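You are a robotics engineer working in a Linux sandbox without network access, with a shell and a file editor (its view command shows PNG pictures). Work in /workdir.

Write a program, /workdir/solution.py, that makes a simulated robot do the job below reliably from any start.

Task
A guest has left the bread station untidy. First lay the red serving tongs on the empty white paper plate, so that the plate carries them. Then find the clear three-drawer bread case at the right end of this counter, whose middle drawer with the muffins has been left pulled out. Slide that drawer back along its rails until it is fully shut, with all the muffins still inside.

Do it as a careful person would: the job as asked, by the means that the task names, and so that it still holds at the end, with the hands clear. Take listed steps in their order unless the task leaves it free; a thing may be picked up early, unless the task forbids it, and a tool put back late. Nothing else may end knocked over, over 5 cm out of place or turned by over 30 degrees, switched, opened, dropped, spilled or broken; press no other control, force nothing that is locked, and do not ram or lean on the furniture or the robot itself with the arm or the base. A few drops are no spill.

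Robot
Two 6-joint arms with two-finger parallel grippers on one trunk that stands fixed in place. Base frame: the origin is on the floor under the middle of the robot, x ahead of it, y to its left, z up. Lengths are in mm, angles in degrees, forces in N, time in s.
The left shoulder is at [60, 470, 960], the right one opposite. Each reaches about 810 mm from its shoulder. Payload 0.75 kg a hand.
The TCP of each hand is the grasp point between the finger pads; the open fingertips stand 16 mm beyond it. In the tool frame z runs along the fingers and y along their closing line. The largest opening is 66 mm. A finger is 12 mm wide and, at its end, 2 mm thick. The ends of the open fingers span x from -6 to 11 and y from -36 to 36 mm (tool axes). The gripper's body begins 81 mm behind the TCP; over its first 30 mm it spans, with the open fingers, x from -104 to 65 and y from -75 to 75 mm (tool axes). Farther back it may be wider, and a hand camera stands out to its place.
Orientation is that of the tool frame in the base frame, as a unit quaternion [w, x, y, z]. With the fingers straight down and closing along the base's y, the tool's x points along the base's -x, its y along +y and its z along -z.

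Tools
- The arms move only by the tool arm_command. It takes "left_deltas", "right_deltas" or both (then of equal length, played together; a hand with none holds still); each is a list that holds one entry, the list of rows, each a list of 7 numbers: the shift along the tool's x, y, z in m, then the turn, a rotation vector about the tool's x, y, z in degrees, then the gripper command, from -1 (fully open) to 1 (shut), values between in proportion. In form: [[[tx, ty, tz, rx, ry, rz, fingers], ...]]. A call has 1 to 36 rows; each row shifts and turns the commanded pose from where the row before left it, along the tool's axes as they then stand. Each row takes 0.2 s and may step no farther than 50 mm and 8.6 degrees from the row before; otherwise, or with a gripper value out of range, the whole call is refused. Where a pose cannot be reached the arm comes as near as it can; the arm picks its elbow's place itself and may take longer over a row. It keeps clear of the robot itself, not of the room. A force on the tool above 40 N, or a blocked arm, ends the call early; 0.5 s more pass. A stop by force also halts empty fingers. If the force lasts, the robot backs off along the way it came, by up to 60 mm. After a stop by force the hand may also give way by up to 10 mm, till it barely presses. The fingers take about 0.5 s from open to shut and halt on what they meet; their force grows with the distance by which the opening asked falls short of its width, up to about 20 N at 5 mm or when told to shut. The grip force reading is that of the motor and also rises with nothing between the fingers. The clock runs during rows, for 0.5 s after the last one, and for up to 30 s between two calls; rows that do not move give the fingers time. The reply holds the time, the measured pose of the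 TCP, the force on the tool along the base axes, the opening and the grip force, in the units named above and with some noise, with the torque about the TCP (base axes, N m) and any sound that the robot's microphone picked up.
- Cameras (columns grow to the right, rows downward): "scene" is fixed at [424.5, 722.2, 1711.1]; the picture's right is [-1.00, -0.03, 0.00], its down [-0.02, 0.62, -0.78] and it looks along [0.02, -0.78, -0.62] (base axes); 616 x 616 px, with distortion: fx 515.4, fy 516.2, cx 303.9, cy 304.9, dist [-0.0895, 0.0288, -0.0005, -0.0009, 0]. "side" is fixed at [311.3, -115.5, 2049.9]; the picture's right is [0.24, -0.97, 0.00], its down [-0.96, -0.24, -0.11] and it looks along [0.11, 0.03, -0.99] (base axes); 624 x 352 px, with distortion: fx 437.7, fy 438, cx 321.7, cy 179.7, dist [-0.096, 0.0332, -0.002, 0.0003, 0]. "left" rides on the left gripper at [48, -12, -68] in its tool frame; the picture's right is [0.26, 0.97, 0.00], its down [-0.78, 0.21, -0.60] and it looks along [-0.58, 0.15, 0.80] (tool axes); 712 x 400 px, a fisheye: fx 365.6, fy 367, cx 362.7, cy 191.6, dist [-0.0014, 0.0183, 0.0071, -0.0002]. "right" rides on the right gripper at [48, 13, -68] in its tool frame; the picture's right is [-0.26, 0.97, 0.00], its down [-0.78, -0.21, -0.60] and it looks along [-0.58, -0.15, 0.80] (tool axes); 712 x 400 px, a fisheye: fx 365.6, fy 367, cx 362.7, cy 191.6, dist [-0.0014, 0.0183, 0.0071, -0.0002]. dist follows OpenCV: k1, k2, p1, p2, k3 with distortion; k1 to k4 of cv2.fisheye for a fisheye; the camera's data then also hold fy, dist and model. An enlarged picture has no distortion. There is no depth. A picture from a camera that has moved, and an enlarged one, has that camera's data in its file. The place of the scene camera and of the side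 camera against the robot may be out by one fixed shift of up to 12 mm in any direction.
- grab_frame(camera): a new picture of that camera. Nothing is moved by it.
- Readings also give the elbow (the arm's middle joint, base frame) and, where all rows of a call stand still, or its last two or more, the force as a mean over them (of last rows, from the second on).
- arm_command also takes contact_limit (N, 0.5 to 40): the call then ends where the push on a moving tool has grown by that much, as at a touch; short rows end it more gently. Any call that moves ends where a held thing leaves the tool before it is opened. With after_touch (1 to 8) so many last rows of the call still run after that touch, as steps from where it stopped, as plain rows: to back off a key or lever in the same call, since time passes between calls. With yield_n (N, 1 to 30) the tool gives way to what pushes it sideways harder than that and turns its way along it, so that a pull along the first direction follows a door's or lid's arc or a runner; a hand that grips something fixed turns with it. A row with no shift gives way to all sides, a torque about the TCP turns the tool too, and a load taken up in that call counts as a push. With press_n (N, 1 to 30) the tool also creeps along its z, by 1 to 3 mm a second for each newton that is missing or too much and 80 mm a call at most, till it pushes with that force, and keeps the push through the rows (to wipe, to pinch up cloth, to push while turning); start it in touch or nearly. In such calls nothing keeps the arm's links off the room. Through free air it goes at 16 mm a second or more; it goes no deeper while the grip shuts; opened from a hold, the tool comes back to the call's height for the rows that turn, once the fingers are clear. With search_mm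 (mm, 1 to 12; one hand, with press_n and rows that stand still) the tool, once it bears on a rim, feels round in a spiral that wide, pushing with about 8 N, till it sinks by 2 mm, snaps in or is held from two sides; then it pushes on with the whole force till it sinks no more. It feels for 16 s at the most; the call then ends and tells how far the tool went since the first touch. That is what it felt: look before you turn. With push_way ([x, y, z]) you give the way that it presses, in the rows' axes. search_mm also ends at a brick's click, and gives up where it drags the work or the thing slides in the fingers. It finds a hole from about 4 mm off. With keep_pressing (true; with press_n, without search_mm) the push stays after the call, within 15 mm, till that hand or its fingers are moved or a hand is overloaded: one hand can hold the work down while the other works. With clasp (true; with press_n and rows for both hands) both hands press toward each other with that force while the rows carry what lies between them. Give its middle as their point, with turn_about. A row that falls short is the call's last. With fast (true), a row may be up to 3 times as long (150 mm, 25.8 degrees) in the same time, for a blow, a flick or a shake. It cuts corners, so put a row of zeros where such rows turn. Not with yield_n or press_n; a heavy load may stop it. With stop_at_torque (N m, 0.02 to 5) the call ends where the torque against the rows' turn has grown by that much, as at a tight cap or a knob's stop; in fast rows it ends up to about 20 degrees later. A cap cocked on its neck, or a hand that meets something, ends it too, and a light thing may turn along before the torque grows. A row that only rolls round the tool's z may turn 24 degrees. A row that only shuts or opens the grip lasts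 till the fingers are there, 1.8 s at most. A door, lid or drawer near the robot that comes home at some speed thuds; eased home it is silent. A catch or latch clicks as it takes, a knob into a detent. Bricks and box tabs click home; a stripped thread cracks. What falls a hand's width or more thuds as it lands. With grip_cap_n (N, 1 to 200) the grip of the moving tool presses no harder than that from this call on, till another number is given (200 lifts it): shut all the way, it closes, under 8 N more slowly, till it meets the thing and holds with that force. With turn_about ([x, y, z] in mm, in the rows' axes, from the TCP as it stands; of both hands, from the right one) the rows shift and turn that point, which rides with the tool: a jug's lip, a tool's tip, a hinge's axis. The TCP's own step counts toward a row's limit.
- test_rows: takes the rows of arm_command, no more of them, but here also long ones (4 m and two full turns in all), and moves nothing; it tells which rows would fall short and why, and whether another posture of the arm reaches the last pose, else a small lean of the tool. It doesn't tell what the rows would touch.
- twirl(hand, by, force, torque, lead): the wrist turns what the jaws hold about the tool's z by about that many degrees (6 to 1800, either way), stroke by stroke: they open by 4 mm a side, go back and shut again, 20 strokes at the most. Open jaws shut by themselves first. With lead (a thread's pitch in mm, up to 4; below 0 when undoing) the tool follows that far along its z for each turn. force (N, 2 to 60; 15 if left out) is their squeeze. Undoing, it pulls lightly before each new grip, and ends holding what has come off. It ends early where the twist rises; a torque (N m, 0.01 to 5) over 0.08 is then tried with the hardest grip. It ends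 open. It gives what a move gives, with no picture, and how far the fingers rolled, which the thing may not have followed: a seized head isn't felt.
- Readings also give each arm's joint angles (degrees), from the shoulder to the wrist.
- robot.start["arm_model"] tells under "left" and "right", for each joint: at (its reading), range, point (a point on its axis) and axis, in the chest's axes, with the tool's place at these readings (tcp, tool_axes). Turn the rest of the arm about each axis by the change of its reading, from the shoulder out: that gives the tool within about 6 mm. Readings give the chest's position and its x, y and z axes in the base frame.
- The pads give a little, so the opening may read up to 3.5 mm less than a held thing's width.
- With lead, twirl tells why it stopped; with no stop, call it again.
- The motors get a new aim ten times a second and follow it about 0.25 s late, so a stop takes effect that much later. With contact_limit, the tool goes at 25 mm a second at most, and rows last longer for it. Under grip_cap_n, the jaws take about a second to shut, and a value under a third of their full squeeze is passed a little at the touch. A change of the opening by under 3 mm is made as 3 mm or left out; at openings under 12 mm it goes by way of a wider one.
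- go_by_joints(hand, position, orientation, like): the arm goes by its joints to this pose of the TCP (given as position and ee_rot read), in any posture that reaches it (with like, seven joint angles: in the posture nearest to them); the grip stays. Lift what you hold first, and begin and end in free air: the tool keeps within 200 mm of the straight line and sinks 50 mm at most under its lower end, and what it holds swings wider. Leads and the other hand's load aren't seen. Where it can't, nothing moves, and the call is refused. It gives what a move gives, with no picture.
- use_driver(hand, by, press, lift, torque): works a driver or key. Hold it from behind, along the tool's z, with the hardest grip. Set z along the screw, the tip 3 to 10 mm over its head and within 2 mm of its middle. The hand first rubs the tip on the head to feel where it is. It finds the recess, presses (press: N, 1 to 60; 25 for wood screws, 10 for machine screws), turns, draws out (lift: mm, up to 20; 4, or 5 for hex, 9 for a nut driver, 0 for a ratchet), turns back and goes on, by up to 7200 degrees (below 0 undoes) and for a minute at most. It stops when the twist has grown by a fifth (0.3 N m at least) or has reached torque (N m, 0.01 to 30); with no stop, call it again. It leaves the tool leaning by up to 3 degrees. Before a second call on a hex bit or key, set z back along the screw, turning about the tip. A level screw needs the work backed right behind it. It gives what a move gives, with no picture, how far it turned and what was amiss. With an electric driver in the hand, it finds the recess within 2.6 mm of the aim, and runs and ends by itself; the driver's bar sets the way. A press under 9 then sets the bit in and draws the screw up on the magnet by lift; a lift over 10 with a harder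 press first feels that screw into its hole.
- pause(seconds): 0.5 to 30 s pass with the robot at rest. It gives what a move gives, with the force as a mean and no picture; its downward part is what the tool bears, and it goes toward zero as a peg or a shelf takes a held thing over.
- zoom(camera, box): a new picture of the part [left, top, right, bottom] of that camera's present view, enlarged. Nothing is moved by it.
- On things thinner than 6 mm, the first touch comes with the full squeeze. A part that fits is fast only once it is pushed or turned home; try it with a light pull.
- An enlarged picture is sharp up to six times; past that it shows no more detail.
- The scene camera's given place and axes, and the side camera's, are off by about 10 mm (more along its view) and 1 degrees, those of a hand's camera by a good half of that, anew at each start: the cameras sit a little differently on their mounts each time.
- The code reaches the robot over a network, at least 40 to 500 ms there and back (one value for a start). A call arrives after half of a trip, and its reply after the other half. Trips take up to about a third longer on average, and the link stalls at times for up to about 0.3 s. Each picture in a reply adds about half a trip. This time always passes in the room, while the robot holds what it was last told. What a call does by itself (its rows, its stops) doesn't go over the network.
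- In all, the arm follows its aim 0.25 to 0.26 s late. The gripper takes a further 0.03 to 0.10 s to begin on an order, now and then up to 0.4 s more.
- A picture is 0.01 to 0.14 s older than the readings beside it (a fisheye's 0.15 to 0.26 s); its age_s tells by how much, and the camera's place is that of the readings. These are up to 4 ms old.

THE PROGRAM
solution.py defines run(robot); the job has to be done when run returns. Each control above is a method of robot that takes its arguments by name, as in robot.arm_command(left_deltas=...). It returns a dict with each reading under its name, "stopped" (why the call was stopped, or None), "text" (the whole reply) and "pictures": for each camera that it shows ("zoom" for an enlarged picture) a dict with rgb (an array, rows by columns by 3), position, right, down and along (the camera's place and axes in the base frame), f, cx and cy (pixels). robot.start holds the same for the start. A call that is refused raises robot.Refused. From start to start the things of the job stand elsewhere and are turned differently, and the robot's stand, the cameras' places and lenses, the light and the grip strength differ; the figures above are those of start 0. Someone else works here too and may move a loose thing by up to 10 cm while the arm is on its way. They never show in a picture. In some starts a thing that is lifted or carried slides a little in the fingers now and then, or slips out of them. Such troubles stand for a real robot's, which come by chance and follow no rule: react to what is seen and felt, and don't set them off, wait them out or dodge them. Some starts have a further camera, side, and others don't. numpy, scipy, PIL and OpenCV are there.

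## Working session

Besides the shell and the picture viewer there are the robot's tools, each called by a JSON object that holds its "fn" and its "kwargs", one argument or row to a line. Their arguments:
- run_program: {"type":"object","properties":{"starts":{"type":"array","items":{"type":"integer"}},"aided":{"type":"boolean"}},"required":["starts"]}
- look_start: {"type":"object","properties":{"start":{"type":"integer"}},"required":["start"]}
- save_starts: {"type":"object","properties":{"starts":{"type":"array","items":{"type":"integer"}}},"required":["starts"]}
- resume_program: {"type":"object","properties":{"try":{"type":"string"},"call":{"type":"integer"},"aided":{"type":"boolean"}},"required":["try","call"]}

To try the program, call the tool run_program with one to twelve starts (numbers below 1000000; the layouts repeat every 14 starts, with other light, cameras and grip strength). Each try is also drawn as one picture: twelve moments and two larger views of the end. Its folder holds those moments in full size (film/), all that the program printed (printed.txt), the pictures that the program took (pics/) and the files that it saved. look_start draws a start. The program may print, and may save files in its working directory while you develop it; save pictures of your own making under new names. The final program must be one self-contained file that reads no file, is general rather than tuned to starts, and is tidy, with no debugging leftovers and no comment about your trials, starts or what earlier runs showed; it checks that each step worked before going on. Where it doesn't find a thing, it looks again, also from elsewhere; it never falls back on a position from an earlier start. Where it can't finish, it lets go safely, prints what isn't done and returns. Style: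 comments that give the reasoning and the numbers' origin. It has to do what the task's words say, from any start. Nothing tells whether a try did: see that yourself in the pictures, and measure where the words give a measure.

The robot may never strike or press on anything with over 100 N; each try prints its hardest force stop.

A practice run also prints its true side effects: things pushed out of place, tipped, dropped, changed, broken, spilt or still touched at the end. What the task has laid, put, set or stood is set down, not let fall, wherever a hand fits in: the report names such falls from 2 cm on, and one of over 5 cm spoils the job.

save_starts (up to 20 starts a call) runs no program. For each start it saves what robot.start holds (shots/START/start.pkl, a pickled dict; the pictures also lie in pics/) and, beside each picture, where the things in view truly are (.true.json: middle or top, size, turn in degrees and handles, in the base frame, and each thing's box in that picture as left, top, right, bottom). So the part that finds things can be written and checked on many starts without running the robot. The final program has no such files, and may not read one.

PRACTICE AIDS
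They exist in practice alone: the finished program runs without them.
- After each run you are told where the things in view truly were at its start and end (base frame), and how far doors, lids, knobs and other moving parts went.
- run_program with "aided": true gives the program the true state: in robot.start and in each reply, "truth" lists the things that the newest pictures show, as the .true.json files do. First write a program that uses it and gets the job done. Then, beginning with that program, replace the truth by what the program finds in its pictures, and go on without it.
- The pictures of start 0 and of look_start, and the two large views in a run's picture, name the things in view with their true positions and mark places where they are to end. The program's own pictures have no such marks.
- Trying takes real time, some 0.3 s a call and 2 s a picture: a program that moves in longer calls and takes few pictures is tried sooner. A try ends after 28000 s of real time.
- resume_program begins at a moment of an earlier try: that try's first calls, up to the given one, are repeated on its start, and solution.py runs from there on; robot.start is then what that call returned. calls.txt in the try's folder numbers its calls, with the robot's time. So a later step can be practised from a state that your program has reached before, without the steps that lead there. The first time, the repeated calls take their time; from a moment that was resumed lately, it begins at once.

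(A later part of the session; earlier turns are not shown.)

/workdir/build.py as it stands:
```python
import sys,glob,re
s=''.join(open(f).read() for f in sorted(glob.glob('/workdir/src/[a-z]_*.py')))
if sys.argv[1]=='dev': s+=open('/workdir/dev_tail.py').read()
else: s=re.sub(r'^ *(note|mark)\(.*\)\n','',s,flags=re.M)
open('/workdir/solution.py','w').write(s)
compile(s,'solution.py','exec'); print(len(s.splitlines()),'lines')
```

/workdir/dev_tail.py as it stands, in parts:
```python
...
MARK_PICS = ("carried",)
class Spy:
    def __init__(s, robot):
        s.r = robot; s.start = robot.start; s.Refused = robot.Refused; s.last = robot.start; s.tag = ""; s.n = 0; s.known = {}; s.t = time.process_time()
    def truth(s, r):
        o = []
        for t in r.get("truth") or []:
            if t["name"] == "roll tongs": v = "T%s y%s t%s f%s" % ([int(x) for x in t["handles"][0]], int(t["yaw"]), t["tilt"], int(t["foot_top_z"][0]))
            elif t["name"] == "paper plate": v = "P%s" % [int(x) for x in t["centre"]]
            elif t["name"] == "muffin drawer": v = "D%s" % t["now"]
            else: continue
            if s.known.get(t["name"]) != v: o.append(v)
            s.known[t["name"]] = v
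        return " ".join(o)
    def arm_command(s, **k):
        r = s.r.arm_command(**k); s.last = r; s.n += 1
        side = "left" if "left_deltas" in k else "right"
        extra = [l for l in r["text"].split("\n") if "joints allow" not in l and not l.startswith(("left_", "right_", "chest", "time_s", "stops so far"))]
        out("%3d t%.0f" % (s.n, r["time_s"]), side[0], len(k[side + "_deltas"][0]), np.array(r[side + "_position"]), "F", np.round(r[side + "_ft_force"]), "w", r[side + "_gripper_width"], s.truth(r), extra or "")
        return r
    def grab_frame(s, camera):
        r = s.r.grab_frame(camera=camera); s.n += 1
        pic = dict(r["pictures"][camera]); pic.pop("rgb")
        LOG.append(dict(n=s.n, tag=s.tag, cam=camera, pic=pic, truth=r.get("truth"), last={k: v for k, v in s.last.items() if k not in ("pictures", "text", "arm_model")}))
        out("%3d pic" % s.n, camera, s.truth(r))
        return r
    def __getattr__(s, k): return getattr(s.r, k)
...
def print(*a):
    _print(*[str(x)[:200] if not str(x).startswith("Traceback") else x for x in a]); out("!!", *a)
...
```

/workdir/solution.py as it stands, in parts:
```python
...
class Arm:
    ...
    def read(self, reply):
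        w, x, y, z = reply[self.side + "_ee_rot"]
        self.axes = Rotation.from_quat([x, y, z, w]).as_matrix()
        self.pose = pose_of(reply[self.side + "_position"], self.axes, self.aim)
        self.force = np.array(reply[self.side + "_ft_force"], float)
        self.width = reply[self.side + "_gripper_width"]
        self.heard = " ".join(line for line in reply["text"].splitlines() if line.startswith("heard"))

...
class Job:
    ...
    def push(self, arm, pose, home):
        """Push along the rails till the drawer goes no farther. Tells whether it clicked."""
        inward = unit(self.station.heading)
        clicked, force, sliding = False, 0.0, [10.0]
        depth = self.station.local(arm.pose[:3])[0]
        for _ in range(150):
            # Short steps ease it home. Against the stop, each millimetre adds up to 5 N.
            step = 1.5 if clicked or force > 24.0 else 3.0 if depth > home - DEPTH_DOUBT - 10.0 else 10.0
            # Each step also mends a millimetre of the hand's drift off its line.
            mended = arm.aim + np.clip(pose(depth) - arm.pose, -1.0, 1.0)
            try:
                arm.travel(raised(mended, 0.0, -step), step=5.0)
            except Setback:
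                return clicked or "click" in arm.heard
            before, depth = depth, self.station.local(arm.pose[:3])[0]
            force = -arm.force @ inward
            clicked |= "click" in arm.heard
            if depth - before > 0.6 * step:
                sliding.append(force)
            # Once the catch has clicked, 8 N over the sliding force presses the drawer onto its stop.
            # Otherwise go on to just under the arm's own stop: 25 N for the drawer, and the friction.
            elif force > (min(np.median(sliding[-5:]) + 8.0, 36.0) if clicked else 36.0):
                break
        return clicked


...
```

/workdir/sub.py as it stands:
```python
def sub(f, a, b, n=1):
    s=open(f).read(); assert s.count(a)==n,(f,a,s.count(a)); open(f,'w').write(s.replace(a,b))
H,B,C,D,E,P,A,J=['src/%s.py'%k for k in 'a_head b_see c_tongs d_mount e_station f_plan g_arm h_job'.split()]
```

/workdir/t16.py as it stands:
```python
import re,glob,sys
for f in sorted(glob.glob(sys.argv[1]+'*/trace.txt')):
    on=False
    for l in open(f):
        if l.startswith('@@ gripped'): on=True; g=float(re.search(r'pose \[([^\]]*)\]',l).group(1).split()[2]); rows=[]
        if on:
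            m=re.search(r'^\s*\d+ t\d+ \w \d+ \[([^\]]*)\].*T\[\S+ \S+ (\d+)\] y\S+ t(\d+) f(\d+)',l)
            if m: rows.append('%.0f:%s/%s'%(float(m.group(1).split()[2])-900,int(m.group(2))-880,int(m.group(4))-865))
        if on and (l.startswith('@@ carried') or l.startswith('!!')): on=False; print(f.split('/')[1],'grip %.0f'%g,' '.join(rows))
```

{"fn": "run_program", "kwargs": {
  "starts": [7,21,19,16,14],
  "aided": true
}}

```text
start 7: the program ran to its end; ended at 163 s after 94 calls; force stops 0; side effects: none; picture: runs/009_start7/film.png
truly, at the start (base frame, mm): roll tongs middle [512.0, -4.0, 880.0], turned 174.0 degrees; paper plate middle [492.0, -200.0, 873.0], turned -95.0 degrees; muffin drawer middle [553.0, -556.0, 1096.0], slid to 150.0 (shut 0.0, open 230.0); muffin middle [508.0, -506.0, 1104.0], turned 172.0 degrees; muffin middle [515.0, -415.0, 1104.0], turned 129.0 degrees; muffin middle [501.0, -597.0, 1104.0], turned 8.0 degrees; muffin middle [493.0, -691.0, 1104.0], turned -17.0 degrees; muffin middle [595.0, -515.0, 1104.0], turned 68.0 degrees; muffin middle [603.0, -422.0, 1104.0], turned 43.0 degrees; muffin middle [589.0, -605.0, 1104.0], turned 82.0 degrees; muffin middle [580.0, -698.0, 1104.0], turned -119.0 degrees; muffin middle [685.0, -520.0, 1104.0], turned 92.0 degrees; bagel middle [661.0, -566.0, 1273.0]; bagel middle [674.0, -445.0, 1273.0]; muffin middle [691.0, -429.0, 1104.0], turned 156.0 degrees; muffin middle [676.0, -613.0, 1104.0], turned 92.0 degrees
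truly, at the end (base frame, mm): roll tongs middle [481.0, -223.0, 897.0], turned -159.0 degrees; paper plate middle [491.0, -200.0, 873.0], turned -95.0 degrees; muffin drawer middle [702.0, -568.0, 1096.0], slid to -0.0 (shut 0.0, open 230.0); muffin middle [657.0, -518.0, 1104.0], turned 172.0 degrees; muffin middle [665.0, -428.0, 1104.0], turned 129.0 degrees; muffin middle [651.0, -609.0, 1104.0], turned 8.0 degrees; bagel middle [661.0, -566.0, 1273.0]; bagel middle [674.0, -445.0, 1273.0]; muffin middle [642.0, -703.0, 1104.0], turned -17.0 degrees; bagel middle [653.0, -684.0, 1273.0]; bagel drawer middle [702.0, -568.0, 1284.0], slid to -0.0 (shut 0.0, open 230.0); bread slice middle [705.0, -444.0, 967.0]; bread slice middle [694.0, -568.0, 967.0]
truly, parts that move: muffin drawer slides from 0 (shut) to 230 (open) mm: 150 at the start, -0 to 150 on the way, -0 at the end; bagel toaster browning dial turns from 0 (shut) to 250 (open) degrees: 100 at the start, 100 to 100 on the way, 100 at the end; bagel toaster cancel button slides from 0 (shut) to 2 (open) mm: -0 at the start, -0 to -0 on the way, -0 at the end; bagel toaster lever slides from 0 (shut) to 76 (open) mm: -0 at the start, -0 to -0 on the way, -0 at the end; bread toaster browning dial turns from 0 (shut) to 250 (open) degrees: 100 at the start, 100 to 100 on the way, 100 at the end; bread toaster lever slides from 0 (shut) to 76 (open) mm: -0 at the start, -0 to -0 on the way, -0 at the end; bread cupboard door turns from 0 (shut) to 100 (open) degrees: 0 at the start, 0 to 0 on the way, 0 at the end; bagel drawer slides from 0 (shut) to 230 (open) mm: -0 at the start, -0 to -0 on the way, -0 at the end
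Done: the tongs lie on the plate and the drawer is shut.
cpu 22

start 21: the program ran to its end; ended at 165 s after 99 calls; force stops 0; side effects: none; picture: runs/009_start21/film.png
truly, at the start (base frame, mm): roll tongs middle [512.0, -4.0, 880.0], turned 174.0 degrees; paper plate middle [492.0, -200.0, 873.0], turned -95.0 degrees; muffin drawer middle [553.0, -556.0, 1096.0], slid to 150.0 (shut 0.0, open 230.0); muffin middle [508.0, -506.0, 1104.0], turned 172.0 degrees; muffin middle [515.0, -415.0, 1104.0], turned 129.0 degrees; muffin middle [501.0, -597.0, 1104.0], turned 8.0 degrees; muffin middle [493.0, -691.0, 1104.0], turned -17.0 degrees; muffin middle [595.0, -515.0, 1104.0], turned 68.0 degrees; muffin middle [603.0, -422.0, 1104.0], turned 43.0 degrees; muffin middle [589.0, -605.0, 1104.0], turned 82.0 degrees; muffin middle [580.0, -698.0, 1104.0], turned -119.0 degrees; muffin middle [685.0, -520.0, 1104.0], turned 92.0 degrees; bagel middle [661.0, -566.0, 1273.0]; bagel middle [674.0, -445.0, 1273.0]; muffin middle [691.0, -429.0, 1104.0], turned 156.0 degrees; muffin middle [676.0, -613.0, 1104.0], turned 92.0 degrees
truly, at the end (base frame, mm): roll tongs middle [484.0, -218.0, 894.0], turned -160.0 degrees; paper plate middle [491.0, -200.0, 873.0], turned -94.0 degrees; muffin drawer middle [702.0, -568.0, 1096.0], slid to -0.0 (shut 0.0, open 230.0); muffin middle [657.0, -518.0, 1104.0], turned 172.0 degrees; muffin middle [665.0, -428.0, 1104.0], turned 129.0 degrees; muffin middle [651.0, -609.0, 1104.0], turned 8.0 degrees; bagel middle [661.0, -566.0, 1273.0]; bagel middle [674.0, -445.0, 1273.0]; muffin middle [642.0, -703.0, 1104.0], turned -17.0 degrees; bagel middle [653.0, -684.0, 1273.0]; bagel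 drawer middle [702.0, -568.0, 1284.0], slid to -0.0 (shut 0.0, open 230.0); bread slice middle [705.0, -444.0, 967.0]; bread slice middle [694.0, -568.0, 967.0]
truly, parts that move: muffin drawer slides from 0 (shut) to 230 (open) mm: 150 at the start, -0 to 150 on the way, -0 at the end; bagel toaster browning dial turns from 0 (shut) to 250 (open) degrees: 100 at the start, 100 to 100 on the way, 100 at the end; bagel toaster lever slides from 0 (shut) to 76 (open) mm: -0 at the start, -0 to -0 on the way, -0 at the end; bread toaster browning dial turns from 0 (shut) to 250 (open) degrees: 100 at the start, 100 to 100 on the way, 100 at the end; bagel toaster cancel button slides from 0 (shut) to 2 (open) mm: -0 at the start, -0 to -0 on the way, -0 at the end; bread toaster cancel button slides from 0 (shut) to 2 (open) mm: -0 at the start, -0 to -0 on the way, -0 at the end; bread toaster lever slides from 0 (shut) to 76 (open) mm: -0 at the start, -0 to -0 on the way, -0 at the end; bread cupboard door turns from 0 (shut) to 100 (open) degrees: 0 at the start, 0 to 0 on the way, 0 at the end
Done: the tongs lie on the plate and the drawer is shut.
cpu 17

start 19: the program ran to its end; ended at 172 s after 103 calls; force stops 0; side effects: none; picture: runs/009_start19/film.png
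truly, at the start (base frame, mm): roll tongs middle [487.0, 247.0, 880.0], turned 64.0 degrees; paper plate middle [522.0, -40.0, 873.0], turned -87.0 degrees; muffin drawer middle [628.0, -386.0, 1096.0], slid to 150.0 (shut 0.0, open 230.0); muffin middle [582.0, -433.0, 1104.0], turned 15.0 degrees; muffin middle [585.0, -527.0, 1104.0], turned -10.0 degrees; muffin middle [577.0, -342.0, 1104.0], turned 179.0 degrees; muffin middle [573.0, -251.0, 1104.0], turned 136.0 degrees; muffin middle [670.0, -430.0, 1104.0], turned 89.0 degrees; muffin middle [673.0, -523.0, 1104.0], turned -112.0 degrees; muffin middle [665.0, -339.0, 1104.0], turned 75.0 degrees; muffin middle [661.0, -246.0, 1104.0], turned 50.0 degrees
truly, at the end (base frame, mm): roll tongs middle [486.0, -11.0, 891.0], turned 122.0 degrees; paper plate middle [523.0, -42.0, 873.0], turned -88.0 degrees; muffin drawer middle [778.0, -379.0, 1096.0], slid to -0.0 (shut 0.0, open 230.0); muffin middle [733.0, -426.0, 1104.0], turned 15.0 degrees; muffin middle [736.0, -520.0, 1104.0], turned -10.0 degrees
truly, parts that move: muffin drawer slides from 0 (shut) to 230 (open) mm: 150 at the start, -0 to 150 on the way, -0 at the end; bread toaster browning dial turns from 0 (shut) to 250 (open) degrees: 100 at the start, 100 to 100 on the way, 100 at the end; bagel toaster cancel button slides from 0 (shut) to 2 (open) mm: -0 at the start, -0 to -0 on the way, -0 at the end; bread toaster cancel button slides from 0 (shut) to 2 (open) mm: -0 at the start, -0 to -0 on the way, -0 at the end; bagel toaster browning dial turns from 0 (shut) to 250 (open) degrees: 100 at the start, 100 to 100 on the way, 100 at the end; bread toaster lever slides from 0 (shut) to 76 (open) mm: -0 at the start, -0 to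 -0 on the way, -0 at the end; bagel toaster lever slides from 0 (shut) to 76 (open) mm: -0 at the start, -0 to -0 on the way, -0 at the end; bagel drawer slides from 0 (shut) to 230 (open) mm: -0 at the start, -0 to -0 on the way, -0 at the end
Done: the tongs lie on the plate and the drawer is shut.
cpu 11

start 16: the program ran to its end; ended at 195 s after 104 calls; force stops 1, the hardest at 46 N; side effects: none; picture: runs/009_start16/film.png
truly, at the start (base frame, mm): roll tongs middle [591.0, 187.0, 880.0], turned 174.0 degrees; paper plate middle [564.0, 3.0, 873.0], turned -91.0 degrees; muffin drawer middle [648.0, -348.0, 1096.0], slid to 150.0 (shut 0.0, open 230.0); muffin middle [597.0, -487.0, 1104.0], turned -13.0 degrees; muffin middle [600.0, -393.0, 1104.0], turned 11.0 degrees; muffin middle [600.0, -301.0, 1104.0], turned 176.0 degrees; muffin middle [685.0, -488.0, 1104.0], turned -116.0 degrees; muffin middle [687.0, -395.0, 1104.0], turned 85.0 degrees; muffin middle [601.0, -210.0, 1104.0], turned 133.0 degrees; muffin middle [688.0, -304.0, 1104.0], turned 72.0 degrees
truly, at the end (base frame, mm): roll tongs middle [539.0, 21.0, 893.0], turned 120.0 degrees; paper plate middle [563.0, 3.0, 873.0], turned -91.0 degrees; muffin drawer middle [798.0, -351.0, 1096.0], slid to -0.0 (shut 0.0, open 230.0)
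truly, parts that move: muffin drawer slides from 0 (shut) to 230 (open) mm: 150 at the start, -0 to 150 on the way, -0 at the end; bagel toaster cancel button slides from 0 (shut) to 2 (open) mm: -0 at the start, -0 to -0 on the way, -0 at the end; bagel toaster browning dial turns from 0 (shut) to 250 (open) degrees: 100 at the start, 100 to 100 on the way, 100 at the end; bagel toaster lever slides from 0 (shut) to 76 (open) mm: -0 at the start, -0 to -0 on the way, -0 at the end; bread toaster browning dial turns from 0 (shut) to 250 (open) degrees: 100 at the start, 100 to 100 on the way, 100 at the end; bagel drawer slides from 0 (shut) to 230 (open) mm: -0 at the start, -0 to -0 on the way, -0 at the end
Done: the tongs lie on the plate and the drawer is shut.
cpu 11

start 14: the program ran to its end; ended at 156 s after 104 calls; force stops 0; side effects: none; picture: runs/009_start14/film.png
truly, at the start (base frame, mm): roll tongs middle [520.0, 246.0, 880.0], turned -165.0 degrees; paper plate middle [516.0, -1.0, 873.0], turned -91.0 degrees; muffin drawer middle [600.0, -353.0, 1096.0], slid to 150.0 (shut 0.0, open 230.0); muffin middle [548.0, -491.0, 1104.0], turned -13.0 degrees; muffin middle [551.0, -397.0, 1104.0], turned 11.0 degrees; muffin middle [552.0, -306.0, 1104.0], turned 176.0 degrees; muffin middle [636.0, -492.0, 1104.0], turned -116.0 degrees; muffin middle [639.0, -399.0, 1104.0], turned 85.0 degrees; muffin middle [553.0, -215.0, 1104.0], turned 133.0 degrees; muffin middle [640.0, -309.0, 1104.0], turned 72.0 degrees; bagel middle [708.0, -474.0, 1273.0]; muffin middle [641.0, -216.0, 1104.0], turned 47.0 degrees; muffin middle [726.0, -493.0, 1104.0], turned -87.0 degrees; muffin middle [727.0, -401.0, 1104.0], turned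 95.0 degrees; bagel middle [709.0, -356.0, 1273.0]
truly, at the end (base frame, mm): roll tongs middle [491.0, 22.0, 893.0], turned 114.0 degrees; paper plate middle [512.0, -3.0, 873.0], turned -89.0 degrees; muffin drawer middle [750.0, -356.0, 1096.0], slid to -0.0 (shut 0.0, open 230.0); muffin middle [701.0, -494.0, 1104.0], turned -13.0 degrees; muffin middle [704.0, -400.0, 1104.0], turned 11.0 degrees; bagel middle [708.0, -474.0, 1273.0]; muffin middle [704.0, -309.0, 1104.0], turned 176.0 degrees; bagel middle [709.0, -356.0, 1273.0]
truly, parts that move: muffin drawer slides from 0 (shut) to 230 (open) mm: 150 at the start, -0 to 150 on the way, -0 at the end; bagel toaster browning dial turns from 0 (shut) to 250 (open) degrees: 100 at the start, 100 to 100 on the way, 100 at the end; bagel toaster lever slides from 0 (shut) to 76 (open) mm: -0 at the start, -0 to -0 on the way, -0 at the end; bread toaster browning dial turns from 0 (shut) to 250 (open) degrees: 100 at the start, 100 to 100 on the way, 100 at the end; bagel toaster cancel button slides from 0 (shut) to 2 (open) mm: -0 at the start, -0 to -0 on the way, -0 at the end; bagel drawer slides from 0 (shut) to 230 (open) mm: -0 at the start, -0 to -0 on the way, -0 at the end
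Done: the tongs lie on the plate and the drawer is shut.
cpu 14
```

```bash
cd /workdir && python3 t16.py runs/009; grep -B6 -A5 stopped runs/009_start16/trace.txt | cut -c1-150; grep -v "^## best\| pic " runs/009_start7/trace.txt | cut -c1-150 | head -64; grep "^## gap\|^## pushed\|^## tongs" runs/009*/trace.txt | cut -c5-
```

```text
009_start14 grip 881 16:36/35 21:42/38 18:39/36 18:40/36 29:50/43 24:46/40 23:45/39 19:40/36 20:41/37 20:40/35
009_start16 grip 890 16:25/25 29:39/34 35:43/37 30:38/33 30:40/32 33:46/33 44:57/43 28:40/32 28:39/32
009_start19 grip 877 13:36/34 15:38/36 15:39/37 16:40/38 30:53/52 15:37/36 15:37/34 16:36/34 14:33/30
009_start21 grip 886 9:22/21 25:39/35 31:44/40 28:41/38 28:41/36 28:40/37 28:39/36 29:40/38
009_start7 grip 883 2:19/17 16:33/27 23:40/35 27:43/40 26:42/38 25:41/36 25:40/36 25:40/36
 91 t168 r 2 [ 663.5 -345.8 1140.7] F [-20.  -6.  -7.] w 0.0 D10.2 
 92 t170 r 2 [ 666.5 -346.  1140.3] F [-20.  -6.  -7.] w 0.0 D7.2 
 93 t171 r 2 [ 669.3 -347.2 1139.1] F [-20.  -4.  -7.] w 0.0 D4.4 
 94 t173 r 2 [ 672.7 -347.4 1139.6] F [-20.  -7.  -7.] w 0.0 D0.8 ['heard: click']
 95 t174 r 2 [ 674.2 -347.3 1139.6] F [-29.  -9.  -9.] w 0.0 D-0.0 
 96 t175 r 2 [ 674.4 -347.2 1139.6] F [-21.  -4.  -1.] w 0.0  
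 97 t177 r 2 [ 674.  -347.4 1139.8] F [-4. -1. -2.] w 0.0  ['stopped in row 2 (right hand): the force on the tool passed its limit at 46 N (the readin
## pushed 3.02 True
 98 t181 r 17 [ 649.  -346.6 1126.8] F [22.  7.  4.] w 0.0  
 99 t186 r 19 [ 452.4 -342.1 1159. ] F [13.  5.  4.] w 0.0  
100 t189 r 13 [ 296.4 -471.2 1156.8] F [-11.   1. -13.] w 0.0  
101 t192 r 4 [ 296.4 -471.3 1156.9] F [-1.  1. -2.] w 66.0  
  1 t5 l 22 [  61.2  708.6 1154.2] F [ 1. -9. -9.] w 66.0 T[545, 8, 880] y174 t0 f865 P[492, -200, 873] D150.0 
## tongs 0.96 1.00 [531.6   1.1 879.5] 174.65 off 219.38
  8 t19 r 14 [ 217.2 -285.4 1154. ] F [ 2. -0. -1.] w 66.0  
  9 t24 r 19 [434.1 -26.  995.3] F [-12. -19.  -4.] w 66.0  
## hand 0 1.00 0.58 [537.3  14.7 873.9] 174.38 [-0.6 -2.4 -0. ] (0.83 [-1.6 -2.8 -4.7])
## tie scene (0.96 1.00 0.28 [ 4.3 16.8  0.5]) [0. 0. 0.]
## plan [right plate=1 cost 3.31 margin -1 short 17 start [520.  16. 879.  12.  37.] end [ 482. -195.  899.   20.]] [right plate=1 cost 3.31 margin -1
 12 t35 r 9 [479.9  12.1 948.8] F [-17. -23.  -4.] w 66.0  
## hand 1 0.99 0.53 [531.5  12.1 877.4] 173.63 [ 1.6 -1.4  0. ] (0.83 [-1.6 -2.8 -4.7])
 14 t38 r 6 [515.3  13.5 920.5] F [-21. -28.  -4.] w 66.0  
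## hand 2 1.00 0.39 [531.7  11.2 878.7] 173.77 [ 0.1 -1.1  0. ] (0.83 [-1.6 -2.8 -4.7])
 16 t40 r 5 [516.5  15.3 904.4] F [4. 6. 6.] w 66.0  
 17 t41 r 2 [516.2  14.  898.5] F [-0. -1.  4.] w 66.0  
 18 t42 r 2 [515.   13.3 889.8] F [-19. -27.  -2.] w 66.0  
 19 t43 r 2 [514.8  12.9 887.2] F [-10. -14.   3.] w 66.0  
 20 t44 r 2 [515.5  13.1 883.8] F [ -9. -11.   3.] w 66.0  
@@ bottom pose [515.5  13.1 883.8  12.2  36.2  -0.9] lead [-0.5  0.2  2.1 -0.3 -0.   0.6] w 66.0
 21 t46 r 4 [516.5  12.1 883. ] F [-2. -4.  4.] w 11.0 T[545, 28, 880] y-176 t3 f863 
@@ gripped pose [516.5  12.1 883.   12.3  36.   -1.1] lead [-1.5  1.2  2.9 -0.4  0.3  0.9] w 11.0
 22 t49 r 9 [513.8  11.1 901.9] F [ -0.  -1. -10.] w 11.0 T[542, 28, 899] y-175 t3 f882 
 23 t50 r 5 [516.8  11.8 915.6] F [ -1.  -3. -10.] w 11.0 T[546, 28, 913] y-176 t3 f892 
@@ lifted pose [516.8  11.8 915.6  11.9  37.1  -0.4] lead [ 1.3  3.1 41.4 -2.2  2.6  3.7] w 11.0
## tie scene (0.94 0.82 -0.09 [-7.6 -5.9  0.4]) [ 4.3 16.8  0. ]
## carry [right plate=1 cost 1.94 margin 4 short 15 start [517.  12. 877.  12.  37.] end [ 479. -205.  899.   20.]]
 25 t54 r 5 [513.9  15.3 923.3] F [21. 29. -1.] w 11.0 T[539, 35, 920] y-167 t2 f900 
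 26 t56 r 6 [506.6 -32.4 927. ] F [18. 23. -2.] w 11.0 T[532, -12, 923] y-167 t2 f905 
 27 t58 r 6 [498.5 -74.3 926.2] F [16. 19. -3.] w 11.0 T[524, -54, 922] y-167 t2 f903 
 28 t60 r 6 [ 493.7 -117.3  925.2] F [16. 16. -3.] w 11.0 T[519, -97, 921] y-167 t2 f901 
 29 t62 r 6 [ 485.3 -162.8  924.8] F [14. 14. -3.] w 11.0 T[511, -142, 920] y-167 t2 f901 
 30 t64 r 6 [ 478.9 -204.1  925.4] F [14. 13. -3.] w 11.0 T[504, -183, 920] y-167 t2 f901 
@@ carried pose [ 478.9 -204.1  925.4   19.8   37.3    0.4] lead [ 0.9  0.1 16.6 -0.4  1.9  1. ] w 11.0
## tie scene (0.95 0.92 0.99 [-1.1 -4.  -0.1]) [-3.2 10.9  0. ]
## carry [right plate=1 cost 1.24 margin 14 short 15 start [ 479. -204.  887.   20.   37.] end [ 475. -207.  899.   20.]]
 33 t66 r 4 [ 480.4 -203.6  925.1] F [9. 7. 1.] w 11.0 T[505, -182, 920] y-167 t2 f899 
 34 t67 r 2 [ 480.2 -203.6  924.9] F [ 1.  1. -1.] w 11.0  
 35 t69 r 2 [ 480.  -203.4  924.7] F [-3. -1.  0.] w 11.0 T[505, -182, 920] y-166 t2 f899 
 36 t70 r 2 [ 480.3 -203.9  922.5] F [-1. -1.  4.] w 11.0 T[505, -182, 918] y-166 t2 f897 
 37 t71 r 2 [ 479.6 -203.9  917.5] F [-5. -4.  0.] w 11.0 T[505, -182, 912] y-166 t2 f893 
 38 t72 r 2 [ 480.2 -205.   915.3] F [3. 2. 6.] w 11.0 T[505, -183, 910] y-166 t2 f891 
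 39 t73 r 2 [ 479.8 -205.2  910.1] F [-1. -1.  3.] w 11.0 T[505, -184, 905] y-166 t2 f887 
 40 t74 r 2 [ 479.4 -205.3  906.6] F [-2. -1.  2.] w 11.0 T[504, -184, 901] y-166 t2 f885 
 41 t75 r 2 [ 479.4 -205.5  903.5] F [0. 0. 4.] w 11.0 T[504, -184, 898] y-167 t2 f882 
 42 t76 r 2 [ 479.  -205.7  902.1] F [-3. -2.  7.] w 11.0 T[504, -184, 896] y-166 t2 f880 
 43 t78 r 2 [ 479.1 -205.7  901.8] F [-9. -6. 10.] w 11.0  
 44 t79 r 2 [ 479.1 -205.7  901.9] F [-7. -6.  6.] w 11.0  
@@ down pose [ 479.1 -205.7  901.9   20.2   35.7   -0.1] lead [-1.8 -0.1 -2.7  0.  -0.3  0.1] w 11.0
 45 t81 r 4 [ 478.9 -205.9  901.8] F [-4. -5.  0.] w 24.0 T[505, -189, 897] y-163 t1 f882 P[491, -199, 873] 
 46 t83 r 4 [ 478.9 -206.   901.7] F [-5. -5. -0.] w 36.8 T[505, -194, 897] y-160 t1 f882 
 47 t85 r 4 [ 478.8 -206.4  901.8] F [-4. -4. -1.] w 65.8 T[506, -197, 897] y-159 t0 f882 P[491, -200, 873] 
@@ opened pose [ 478.8 -206.4  901.8   20.2   35.5   -0.3] lead [-1.5  0.6 -2.6  0.1 -0.1  0.3] w 65.8
 48 t88 r 11 [ 468.4 -211.7  943.8] F [  0.  -1. -10.] w 65.8  
 49 t92 r 16 [ 256.1 -329.1 1154.1] F [ -4.  -2. -12.] w 65.8  
 50 t95 r 10 [ 301.2 -468.9 1154.2] F [-3.  0. -9.] w 65.8  
## tongs 0.97 1.00 [ 493.7 -214.7  879.9] -158.15 off 6.03
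 53 t100 r 10 [ 367.3 -528.9 1137.7] F [10. -3.  9.] w 65.8  
 54 t102 r 4 [ 367.2 -529.8 1137.3] F [8. 0. 2.] w 0.0  
 55 t103 r 5 [ 373.9 -526.2 1155.5] F [-10.   1.  -8.] w 0.0  
 56 t105 r 6 [ 377.7 -527.3 1154.9] F [ -7.   6. -10.] w 0.0  
@@ prepush pose [ 377.7 -527.3 1154.9   -2.5   68.    -1.6] lead [ 3.  -2.   5.9  0.5  0.2 -0.8] w 0.0
 57 t107 r 4 [ 387.7 -529.3 1155.4] F [-9.  2. -9.] w 0.0  
 58 t108 r 4 [ 398.  -530.6 1155.6] F [ -7.   5. -10.] w 0.0  
 59 t110 r 4 [ 407.2 -533.4 1155.2] F [-10.   4.  -8.] w 0.0  
 60 t111 r 4 [ 416.7 -533.  1152.6] F [-10.   0.  -7.] w 0.0  
 61 t113 r 4 [ 427.1 -534.3 1150.5] F [-11.   1.  -6.] w 0.0  
/009_start14/trace.txt:## tongs 0.95 0.97 [533.7 255.5 879.8] -164.12 off 274.13
/009_start14/trace.txt:## tongs 0.93 0.99 [518.3   4.5 878.9] 114.68 off 17.05
/009_start14/trace.txt:## pushed 12.77 True
/009_start14/trace.txt:## gap 12.77 True
/009_start14/trace.txt:## tongs 0.93 1.00 [518.6   4.4 880.1] 115.04 off 16.31
/009_start16/trace.txt:## tongs 0.95 0.99 [603.4 200.2 879.1] 173.63 off 206.87
/009_start16/trace.txt:## tongs 0.93 1.00 [568.5 -14.  878. ] 119.30 off 10.33
/009_start16/trace.txt:## pushed 3.02 True
/009_start16/trace.txt:## gap 3.02 True
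/009_start16/trace.txt:## tongs 0.93 0.99 [568.2 -13.1 878.9] 119.09 off 10.60
/009_start19/trace.txt:## tongs 0.94 1.00 [474.7 235.1 879. ] 64.90 off 267.97
/009_start19/trace.txt:## tongs 0.91 1.00 [504.  -23.7 878.8] 122.31 off 28.29
/009_start19/trace.txt:## pushed -15.48 True
/009_start19/trace.txt:## gap -4.75 True
/009_start19/trace.txt:## tongs 0.91 1.00 [504.5 -24.5 879. ] 122.14 off 26.09
/009_start21/trace.txt:## tongs 0.96 0.99 [537.1  -0.8 879.7] 174.29 off 218.50
/009_start21/trace.txt:## tongs 0.97 1.00 [ 490.  -215.6  880. ] -158.74 off 3.44
/009_start21/trace.txt:## pushed 0.33 True
/009_start21/trace.txt:## gap 0.33 True
/009_start21/trace.txt:## tongs 0.97 1.00 [ 490.  -215.6  880. ] -158.88 off 3.41
/009_start7/trace.txt:## tongs 0.96 1.00 [531.6   1.1 879.5] 174.65 off 219.38
/009_start7/trace.txt:## tongs 0.97 1.00 [ 493.7 -214.7  879.9] -158.15 off 6.03
/009_start7/trace.txt:## pushed 1.90 True
/009_start7/trace.txt:## gap 1.90 True
/009_start7/trace.txt:## tongs 0.97 1.00 [ 493.5 -214.6  880.1] -157.95 off 4.97
```

View /workdir/runs/009_start19/film.png

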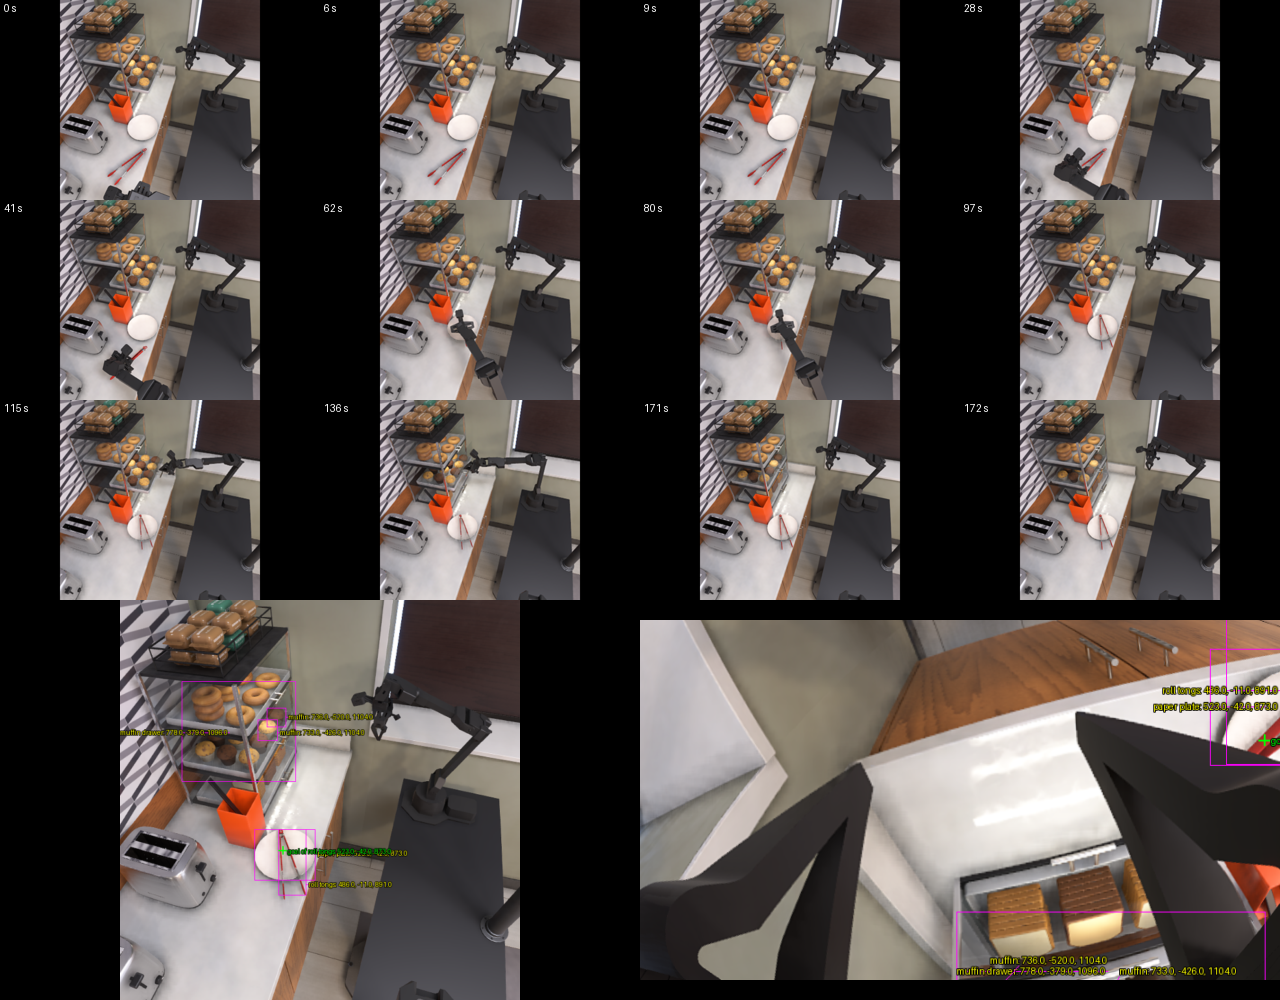

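```bash
cd /workdir && python3 - <<'EOF'
from sub import *
sub(J,'''            if depth - before > 0.6 * step:
                sliding.append(force)
            # Once the catch has clicked, 8 N over the sliding force presses the drawer onto its stop.
            # Otherwise go on to just under the arm's own stop: 25 N for the drawer, and the friction.
            elif force > (min(np.median(sliding[-5:]) + 8.0, 36.0) if clicked else 36.0):
                break
''','''            stalled = depth - before < 0.4 * step
            if clicked:
                # The catch takes within a millimetre of the stop; a light press closes that too.
                if stalled or force > np.median(sliding[-5:]) + 6.0:
                    break
            elif not stalled:
                sliding.append(force)
            elif force > 36.0:      # just under the arm's own stop: 25 N for a drawer, and the friction
                break
''')
sub('dev_tail.py','''        pic = dict(r["pictures"][camera]); pic.pop("rgb")
''','''        if BLIND and camera in ("scene", "side"): r["pictures"][camera]["rgb"] = np.random.default_rng(0).integers(100, 110, r["pictures"][camera]["rgb"].shape).astype(np.uint8)
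        pic = dict(r["pictures"][camera]); pic.pop("rgb")
''')
sub('dev_tail.py','class Spy:','BLIND = False\nclass Spy:')
sub('build.py',"if sys.argv[1]=='dev': s+=open('/workdir/dev_tail.py').read()","if sys.argv[1]=='dev': s+=open('/workdir/dev_tail.py').read()+''.join(a+'\\n' for a in sys.argv[2:])")
EOF
python3 build.py dev "BLIND = True"; tail -3 solution.py
```

```text
1267 lines
    pickle.dump(LOG, open("log.pkl", "wb"))
    print("cpu %.0f" % (time.process_time() - SPY.t))
BLIND = True
```

{"fn": "run_program", "kwargs": {
  "starts": [3,2,7],
  "aided": true
}}

```text
start 3: the program ran to its end; ended at 88 s after 30 calls; force stops 4, the hardest at 40 N; side effects: none; picture: runs/010_start3/film.png
truly, at the start (base frame, mm): roll tongs middle [453.0, 281.0, 878.0], turned -36.0 degrees; paper plate middle [460.0, -46.0, 873.0], turned -90.0 degrees; muffin drawer middle [549.0, -396.0, 1096.0], slid to 150.0 (shut 0.0, open 230.0); muffin middle [501.0, -441.0, 1104.0], turned 12.0 degrees; muffin middle [499.0, -535.0, 1104.0], turned -12.0 degrees; muffin middle [500.0, -350.0, 1104.0], turned 176.0 degrees; muffin middle [589.0, -442.0, 1104.0], turned 86.0 degrees; muffin middle [500.0, -259.0, 1104.0], turned 134.0 degrees; muffin middle [587.0, -535.0, 1104.0], turned -115.0 degrees; muffin middle [588.0, -352.0, 1104.0], turned 73.0 degrees; muffin middle [588.0, -259.0, 1104.0], turned 48.0 degrees; bagel middle [659.0, -516.0, 1273.0]; muffin middle [676.0, -443.0, 1104.0], turned 96.0 degrees; bagel middle [658.0, -398.0, 1273.0]; muffin middle [676.0, -534.0, 1104.0], turned -86.0 degrees; muffin middle [677.0, -350.0, 1104.0], turned 97.0 degrees
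truly, at the end (base frame, mm): roll tongs middle [453.0, 281.0, 878.0], turned -36.0 degrees; paper plate middle [460.0, -46.0, 873.0], turned -90.0 degrees; muffin drawer middle [549.0, -396.0, 1096.0], slid to 150.0 (shut 0.0, open 230.0); muffin middle [501.0, -441.0, 1104.0], turned 12.0 degrees; muffin middle [500.0, -350.0, 1104.0], turned 176.0 degrees; muffin middle [499.0, -535.0, 1104.0], turned -12.0 degrees; muffin middle [500.0, -259.0, 1104.0], turned 134.0 degrees; bagel middle [658.0, -398.0, 1273.0]; muffin middle [589.0, -442.0, 1104.0], turned 86.0 degrees; muffin middle [588.0, -352.0, 1104.0], turned 73.0 degrees; bagel middle [659.0, -516.0, 1273.0]; muffin middle [587.0, -535.0, 1104.0], turned -115.0 degrees; bagel middle [661.0, -276.0, 1273.0]; muffin middle [588.0, -259.0, 1104.0], turned 48.0 degrees; bagel drawer middle [699.0, -397.0, 1284.0], slid to -0.0 (shut 0.0, open 230.0); muffin middle [676.0, -443.0, 1104.0], turned 96.0 degrees
truly, parts that move: muffin drawer slides from 0 (shut) to 230 (open) mm: 150 at the start, 150 to 150 on the way, 150 at the end; bagel drawer slides from 0 (shut) to 230 (open) mm: -0 at the start, -0 to -0 on the way, -0 at the end
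Not done: the tongs aren't on the plate and the drawer isn't shut, because the right arm was stopped in row 8 (right hand): the force on the tool passed its limit at 40 N (the readings are from after 
cpu 3

start 2: the program ran to its end; ended at 62 s after 22 calls; force stops 6, the hardest at 40 N; side effects: none; picture: runs/010_start2/film.png
truly, at the start (base frame, mm): roll tongs middle [591.0, 187.0, 880.0], turned 174.0 degrees; paper plate middle [564.0, 3.0, 873.0], turned -91.0 degrees; muffin drawer middle [648.0, -348.0, 1096.0], slid to 150.0 (shut 0.0, open 230.0); muffin middle [597.0, -487.0, 1104.0], turned -13.0 degrees; muffin middle [600.0, -393.0, 1104.0], turned 11.0 degrees; muffin middle [600.0, -301.0, 1104.0], turned 176.0 degrees; muffin middle [685.0, -488.0, 1104.0], turned -116.0 degrees; muffin middle [687.0, -395.0, 1104.0], turned 85.0 degrees; muffin middle [601.0, -210.0, 1104.0], turned 133.0 degrees; muffin middle [688.0, -304.0, 1104.0], turned 72.0 degrees
truly, at the end (base frame, mm): roll tongs middle [591.0, 187.0, 880.0], turned 174.0 degrees; paper plate middle [564.0, 3.0, 873.0], turned -91.0 degrees; muffin drawer middle [648.0, -348.0, 1096.0], slid to 150.0 (shut 0.0, open 230.0); muffin middle [597.0, -487.0, 1104.0], turned -13.0 degrees; muffin middle [600.0, -393.0, 1104.0], turned 11.0 degrees; muffin middle [600.0, -301.0, 1104.0], turned 176.0 degrees; muffin middle [685.0, -488.0, 1104.0], turned -116.0 degrees; muffin middle [687.0, -395.0, 1104.0], turned 85.0 degrees; muffin middle [601.0, -210.0, 1104.0], turned 133.0 degrees; muffin middle [688.0, -304.0, 1104.0], turned 72.0 degrees
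truly, parts that move: muffin drawer slides from 0 (shut) to 230 (open) mm: 150 at the start, 150 to 150 on the way, 150 at the end
Not done: the tongs aren't on the plate and the drawer isn't shut, because the left arm was stopped in row 8 (left hand): the force on the tool passed its limit at 40 N (the readings are from after th
cpu 2

start 7: the program ran to its end; ended at 84 s after 30 calls; force stops 0; side effects: none; picture: runs/010_start7/film.png
truly, at the start (base frame, mm): roll tongs middle [512.0, -4.0, 880.0], turned 174.0 degrees; paper plate middle [492.0, -200.0, 873.0], turned -95.0 degrees; muffin drawer middle [553.0, -556.0, 1096.0], slid to 150.0 (shut 0.0, open 230.0); muffin middle [508.0, -506.0, 1104.0], turned 172.0 degrees; muffin middle [515.0, -415.0, 1104.0], turned 129.0 degrees; muffin middle [501.0, -597.0, 1104.0], turned 8.0 degrees; muffin middle [493.0, -691.0, 1104.0], turned -17.0 degrees; muffin middle [595.0, -515.0, 1104.0], turned 68.0 degrees; muffin middle [603.0, -422.0, 1104.0], turned 43.0 degrees; muffin middle [589.0, -605.0, 1104.0], turned 82.0 degrees; muffin middle [580.0, -698.0, 1104.0], turned -119.0 degrees; muffin middle [685.0, -520.0, 1104.0], turned 92.0 degrees; bagel middle [661.0, -566.0, 1273.0]; bagel middle [674.0, -445.0, 1273.0]; muffin middle [691.0, -429.0, 1104.0], turned 156.0 degrees; muffin middle [676.0, -613.0, 1104.0], turned 92.0 degrees
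truly, at the end (base frame, mm): roll tongs middle [512.0, -4.0, 880.0], turned 174.0 degrees; paper plate middle [492.0, -200.0, 873.0], turned -95.0 degrees; muffin drawer middle [553.0, -556.0, 1096.0], slid to 150.0 (shut 0.0, open 230.0); muffin middle [508.0, -506.0, 1104.0], turned 172.0 degrees; muffin middle [515.0, -415.0, 1104.0], turned 129.0 degrees; muffin middle [501.0, -597.0, 1104.0], turned 8.0 degrees; muffin middle [493.0, -691.0, 1104.0], turned -17.0 degrees; muffin middle [595.0, -515.0, 1104.0], turned 68.0 degrees; muffin middle [603.0, -422.0, 1104.0], turned 43.0 degrees; muffin middle [589.0, -605.0, 1104.0], turned 82.0 degrees; muffin middle [580.0, -698.0, 1104.0], turned -119.0 degrees; muffin middle [685.0, -520.0, 1104.0], turned 92.0 degrees; muffin middle [691.0, -429.0, 1104.0], turned 156.0 degrees; bagel middle [661.0, -566.0, 1273.0]; bagel middle [674.0, -445.0, 1273.0]; muffin middle [676.0, -613.0, 1104.0], turned 92.0 degrees
truly, parts that move: muffin drawer slides from 0 (shut) to 230 (open) mm: 150 at the start, 150 to 150 on the way, 150 at the end; bagel drawer slides from 0 (shut) to 230 (open) mm: -0 at the start, -0 to -0 on the way, -0 at the end
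Not done: the tongs aren't on the plate and the drawer isn't shut, because no camera shows the counter.
cpu 3
```

```bash
cd /workdir && cut -c1-120 runs/010_start3/trace.txt | head -40; grep "best" runs/010_start7/trace.txt; cat mont.py; python3 - <<'EOF'
import glob,cv2,numpy as np
F=[f for s in (3,7) for f in sorted(glob.glob(f'runs/010_start{s}/pics/*.png')) if ('left' in f or 'right' in f) and '000_' not in f]
print(F)
ims=[cv2.resize(cv2.imread(f),None,fx=.6,fy=.6,interpolation=cv2.INTER_AREA) for f in F]
while len(ims)%3: ims.append(ims[0]*0)
cv2.imwrite('pics/m.png',np.vstack([np.hstack(ims[i:i+3]) for i in range(0,len(ims),3)]))
EOF
```

```text
  1 t5 l 22 [  60.1  711.  1153.1] F [0. 5. 8.] w 65.9 T[418, 288, 877] y-36 t2 f859 P[460, -46, 873] D150.0 
  2 pic scene 
## best 0.65 0.07 [ 756. -802.] 0.0
  3 pic side 
## best 0.65 0.09 [714. 702.] 0.0
  4 t12 l 26 [ 286.1  389.1 1154.5] F [-4.  4. -7.] w 65.9  
  5 t14 l 8 [ 336.3  368.6 1296.6] F [-13.   4. -26.] w 65.9  ['left hand out of reach, approached as far as the arm can
  6 pic left 
  7 t16 l 8 [ 281.   390.  1143.1] F [12. -4. 11.] w 65.9  
  8 t22 l 26 [  53.7  708.7 1147.9] F [  1. -12. -10.] w 65.9  
## best 0.65 0.47 [462. -46.] 0.0
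  9 t30 l 34 [ 206.1  289.  1143. ] F [ 1.  1. -2.] w 65.9  
 10 t32 l 8 [ 245.5  242.3 1295.6] F [ -9.  11. -24.] w 65.9  
 11 pic left 
 12 t34 l 8 [ 209.7  286.5 1141.9] F [  7. -10.  11.] w 65.9  
 13 t42 l 34 [  52.4  709.8 1147.7] F [  1.  -9. -12.] w 65.9  
## best 0.65 0.96 [456. -34.] 0.0
 14 pic scene 
## best 0.55 0.01 [303.2 -81.4] 17.2
 15 pic side 
## best 0.55 0.01 [414.7 -26.5] -10.2
 16 t48 l 26 [ 280.6  390.9 1143.3] F [ 4. -0. -0.] w 65.9  
 17 t50 l 8 [ 335.5  369.5 1296.6] F [-13.   4. -24.] w 65.9  
 18 pic left 
 19 t53 l 8 [ 281.8  388.7 1144.3] F [12. -3. 12.] w 65.9  
 20 t58 l 26 [  53.   710.  1148.9] F [  1. -11. -12.] w 65.9  
## best 0.55 0.18 [352. -34.] 0.0
 21 t66 l 34 [ 208.2  289.4 1143.9] F [-1.  4. -8.] w 65.9  
 22 t68 l 8 [ 246.2  241.3 1295.2] F [-10.  10. -26.] w 65.9  
 23 pic left 
 24 t71 l 8 [ 210.7  286.9 1143.5] F [  7. -11.  12.] w 65.9  
 25 t78 l 34 [  53.6  710.2 1146.9] F [ 1. -8. -6.] w 65.9  
## best 0.55 0.51 [331.6 -78.1] 19.5
 26 t80 r 5 [ 298.2 -428.9 1156.7] F [ 7. -1. 10.] w 65.9  
 27 t82 r 8 [ 357.7 -418.1 1298.6] F [-0. -1. -4.] w 65.9  ['right hand out of reach, approached as far as the arm can: 
 28 t83 r 4 [ 360.9 -418.  1302.7] F [10.  0. 20.] w 65.9  ['right hand out of reach, approached as far as the arm can: 
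 29 t85 r 7 [ 359.8 -417.2 1305. ] F [10.  1. 17.] w 65.9  ['right hand out of reach, approached as far as the arm can: 
 30 t88 r 9 [ 360.4 -418.1 1304.2] F [ 9.  1. 18.] w 65.9  ['right hand out of reach, approached as far as the arm can: 
!! Not done: the tongs aren't on the plate and the drawer isn't shut, because the right arm was stopped in row 8 (right 
## best 0.65 0.07 [ 658. -814.] 0.0
## best 0.65 0.08 [ 804. -570.] 0.0
## best 0.65 0.66 [ 496. -246.] 0.0
## best 0.55 0.00 [ 306.2 -216.8] -8.8
## best 0.55 0.01 [ 332.  -290.7] 15.2
## best 0.55 0.33 [ 370.2 -239.4] -3.0
## best 0.55 0.39 [ 456.5 -260.4] 20.0
## best 0.55 0.05 [ 455.1 -255.6] 13.2
## best 0.55 0.25 [ 366.4 -235.8] -4.5
import cv2,numpy as np,sys
def mont(files,cols,out,h=None,label=True):
    ims=[cv2.imread(f) if isinstance(f,str) else f for f in files]
    if h: ims=[cv2.resize(i,(int(round(i.shape[1]*h/i.shape[0])),h),interpolation=cv2.INTER_AREA) for i in ims]
    if label:
        for i,f in zip(ims,files):
            if isinstance(f,str): cv2.putText(i,f.replace('runs/','').replace('/pics','').replace('.png',''),(3,13),0,0.42,(0,255,255),1)
    rows=[]
    for k in range(0,len(ims),cols):
        r=ims[k:k+cols]; H=max(i.shape[0] for i in r)
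        rows.append(np.hstack([np.pad(i,((0,H-i.shape[0]),(0,0),(0,0))) for i in r]))
    W=max(r.shape[1] for r in rows)
    cv2.imwrite(out,np.vstack([np.pad(r,((0,0),(0,W-r.shape[1]),(0,0))) for r in rows]))
if __name__=='__main__':
    mont(sys.argv[3:],int(sys.argv[1]),'/workdir/pics/m.png',int(sys.argv[2]) or None)
['runs/010_start3/pics/008_left.png', 'runs/010_start3/pics/015_left.png', 'runs/010_start3/pics/024_left.png', 'runs/010_start3/pics/031_left.png', 'runs/010_start7/pics/008_left.png', 'runs/010_start7/pics/018_left.png', 'runs/010_start7/pics/026_left.png', 'runs/010_start7/pics/033_right.png', 'runs/010_start7/pics/040_right.png']
```

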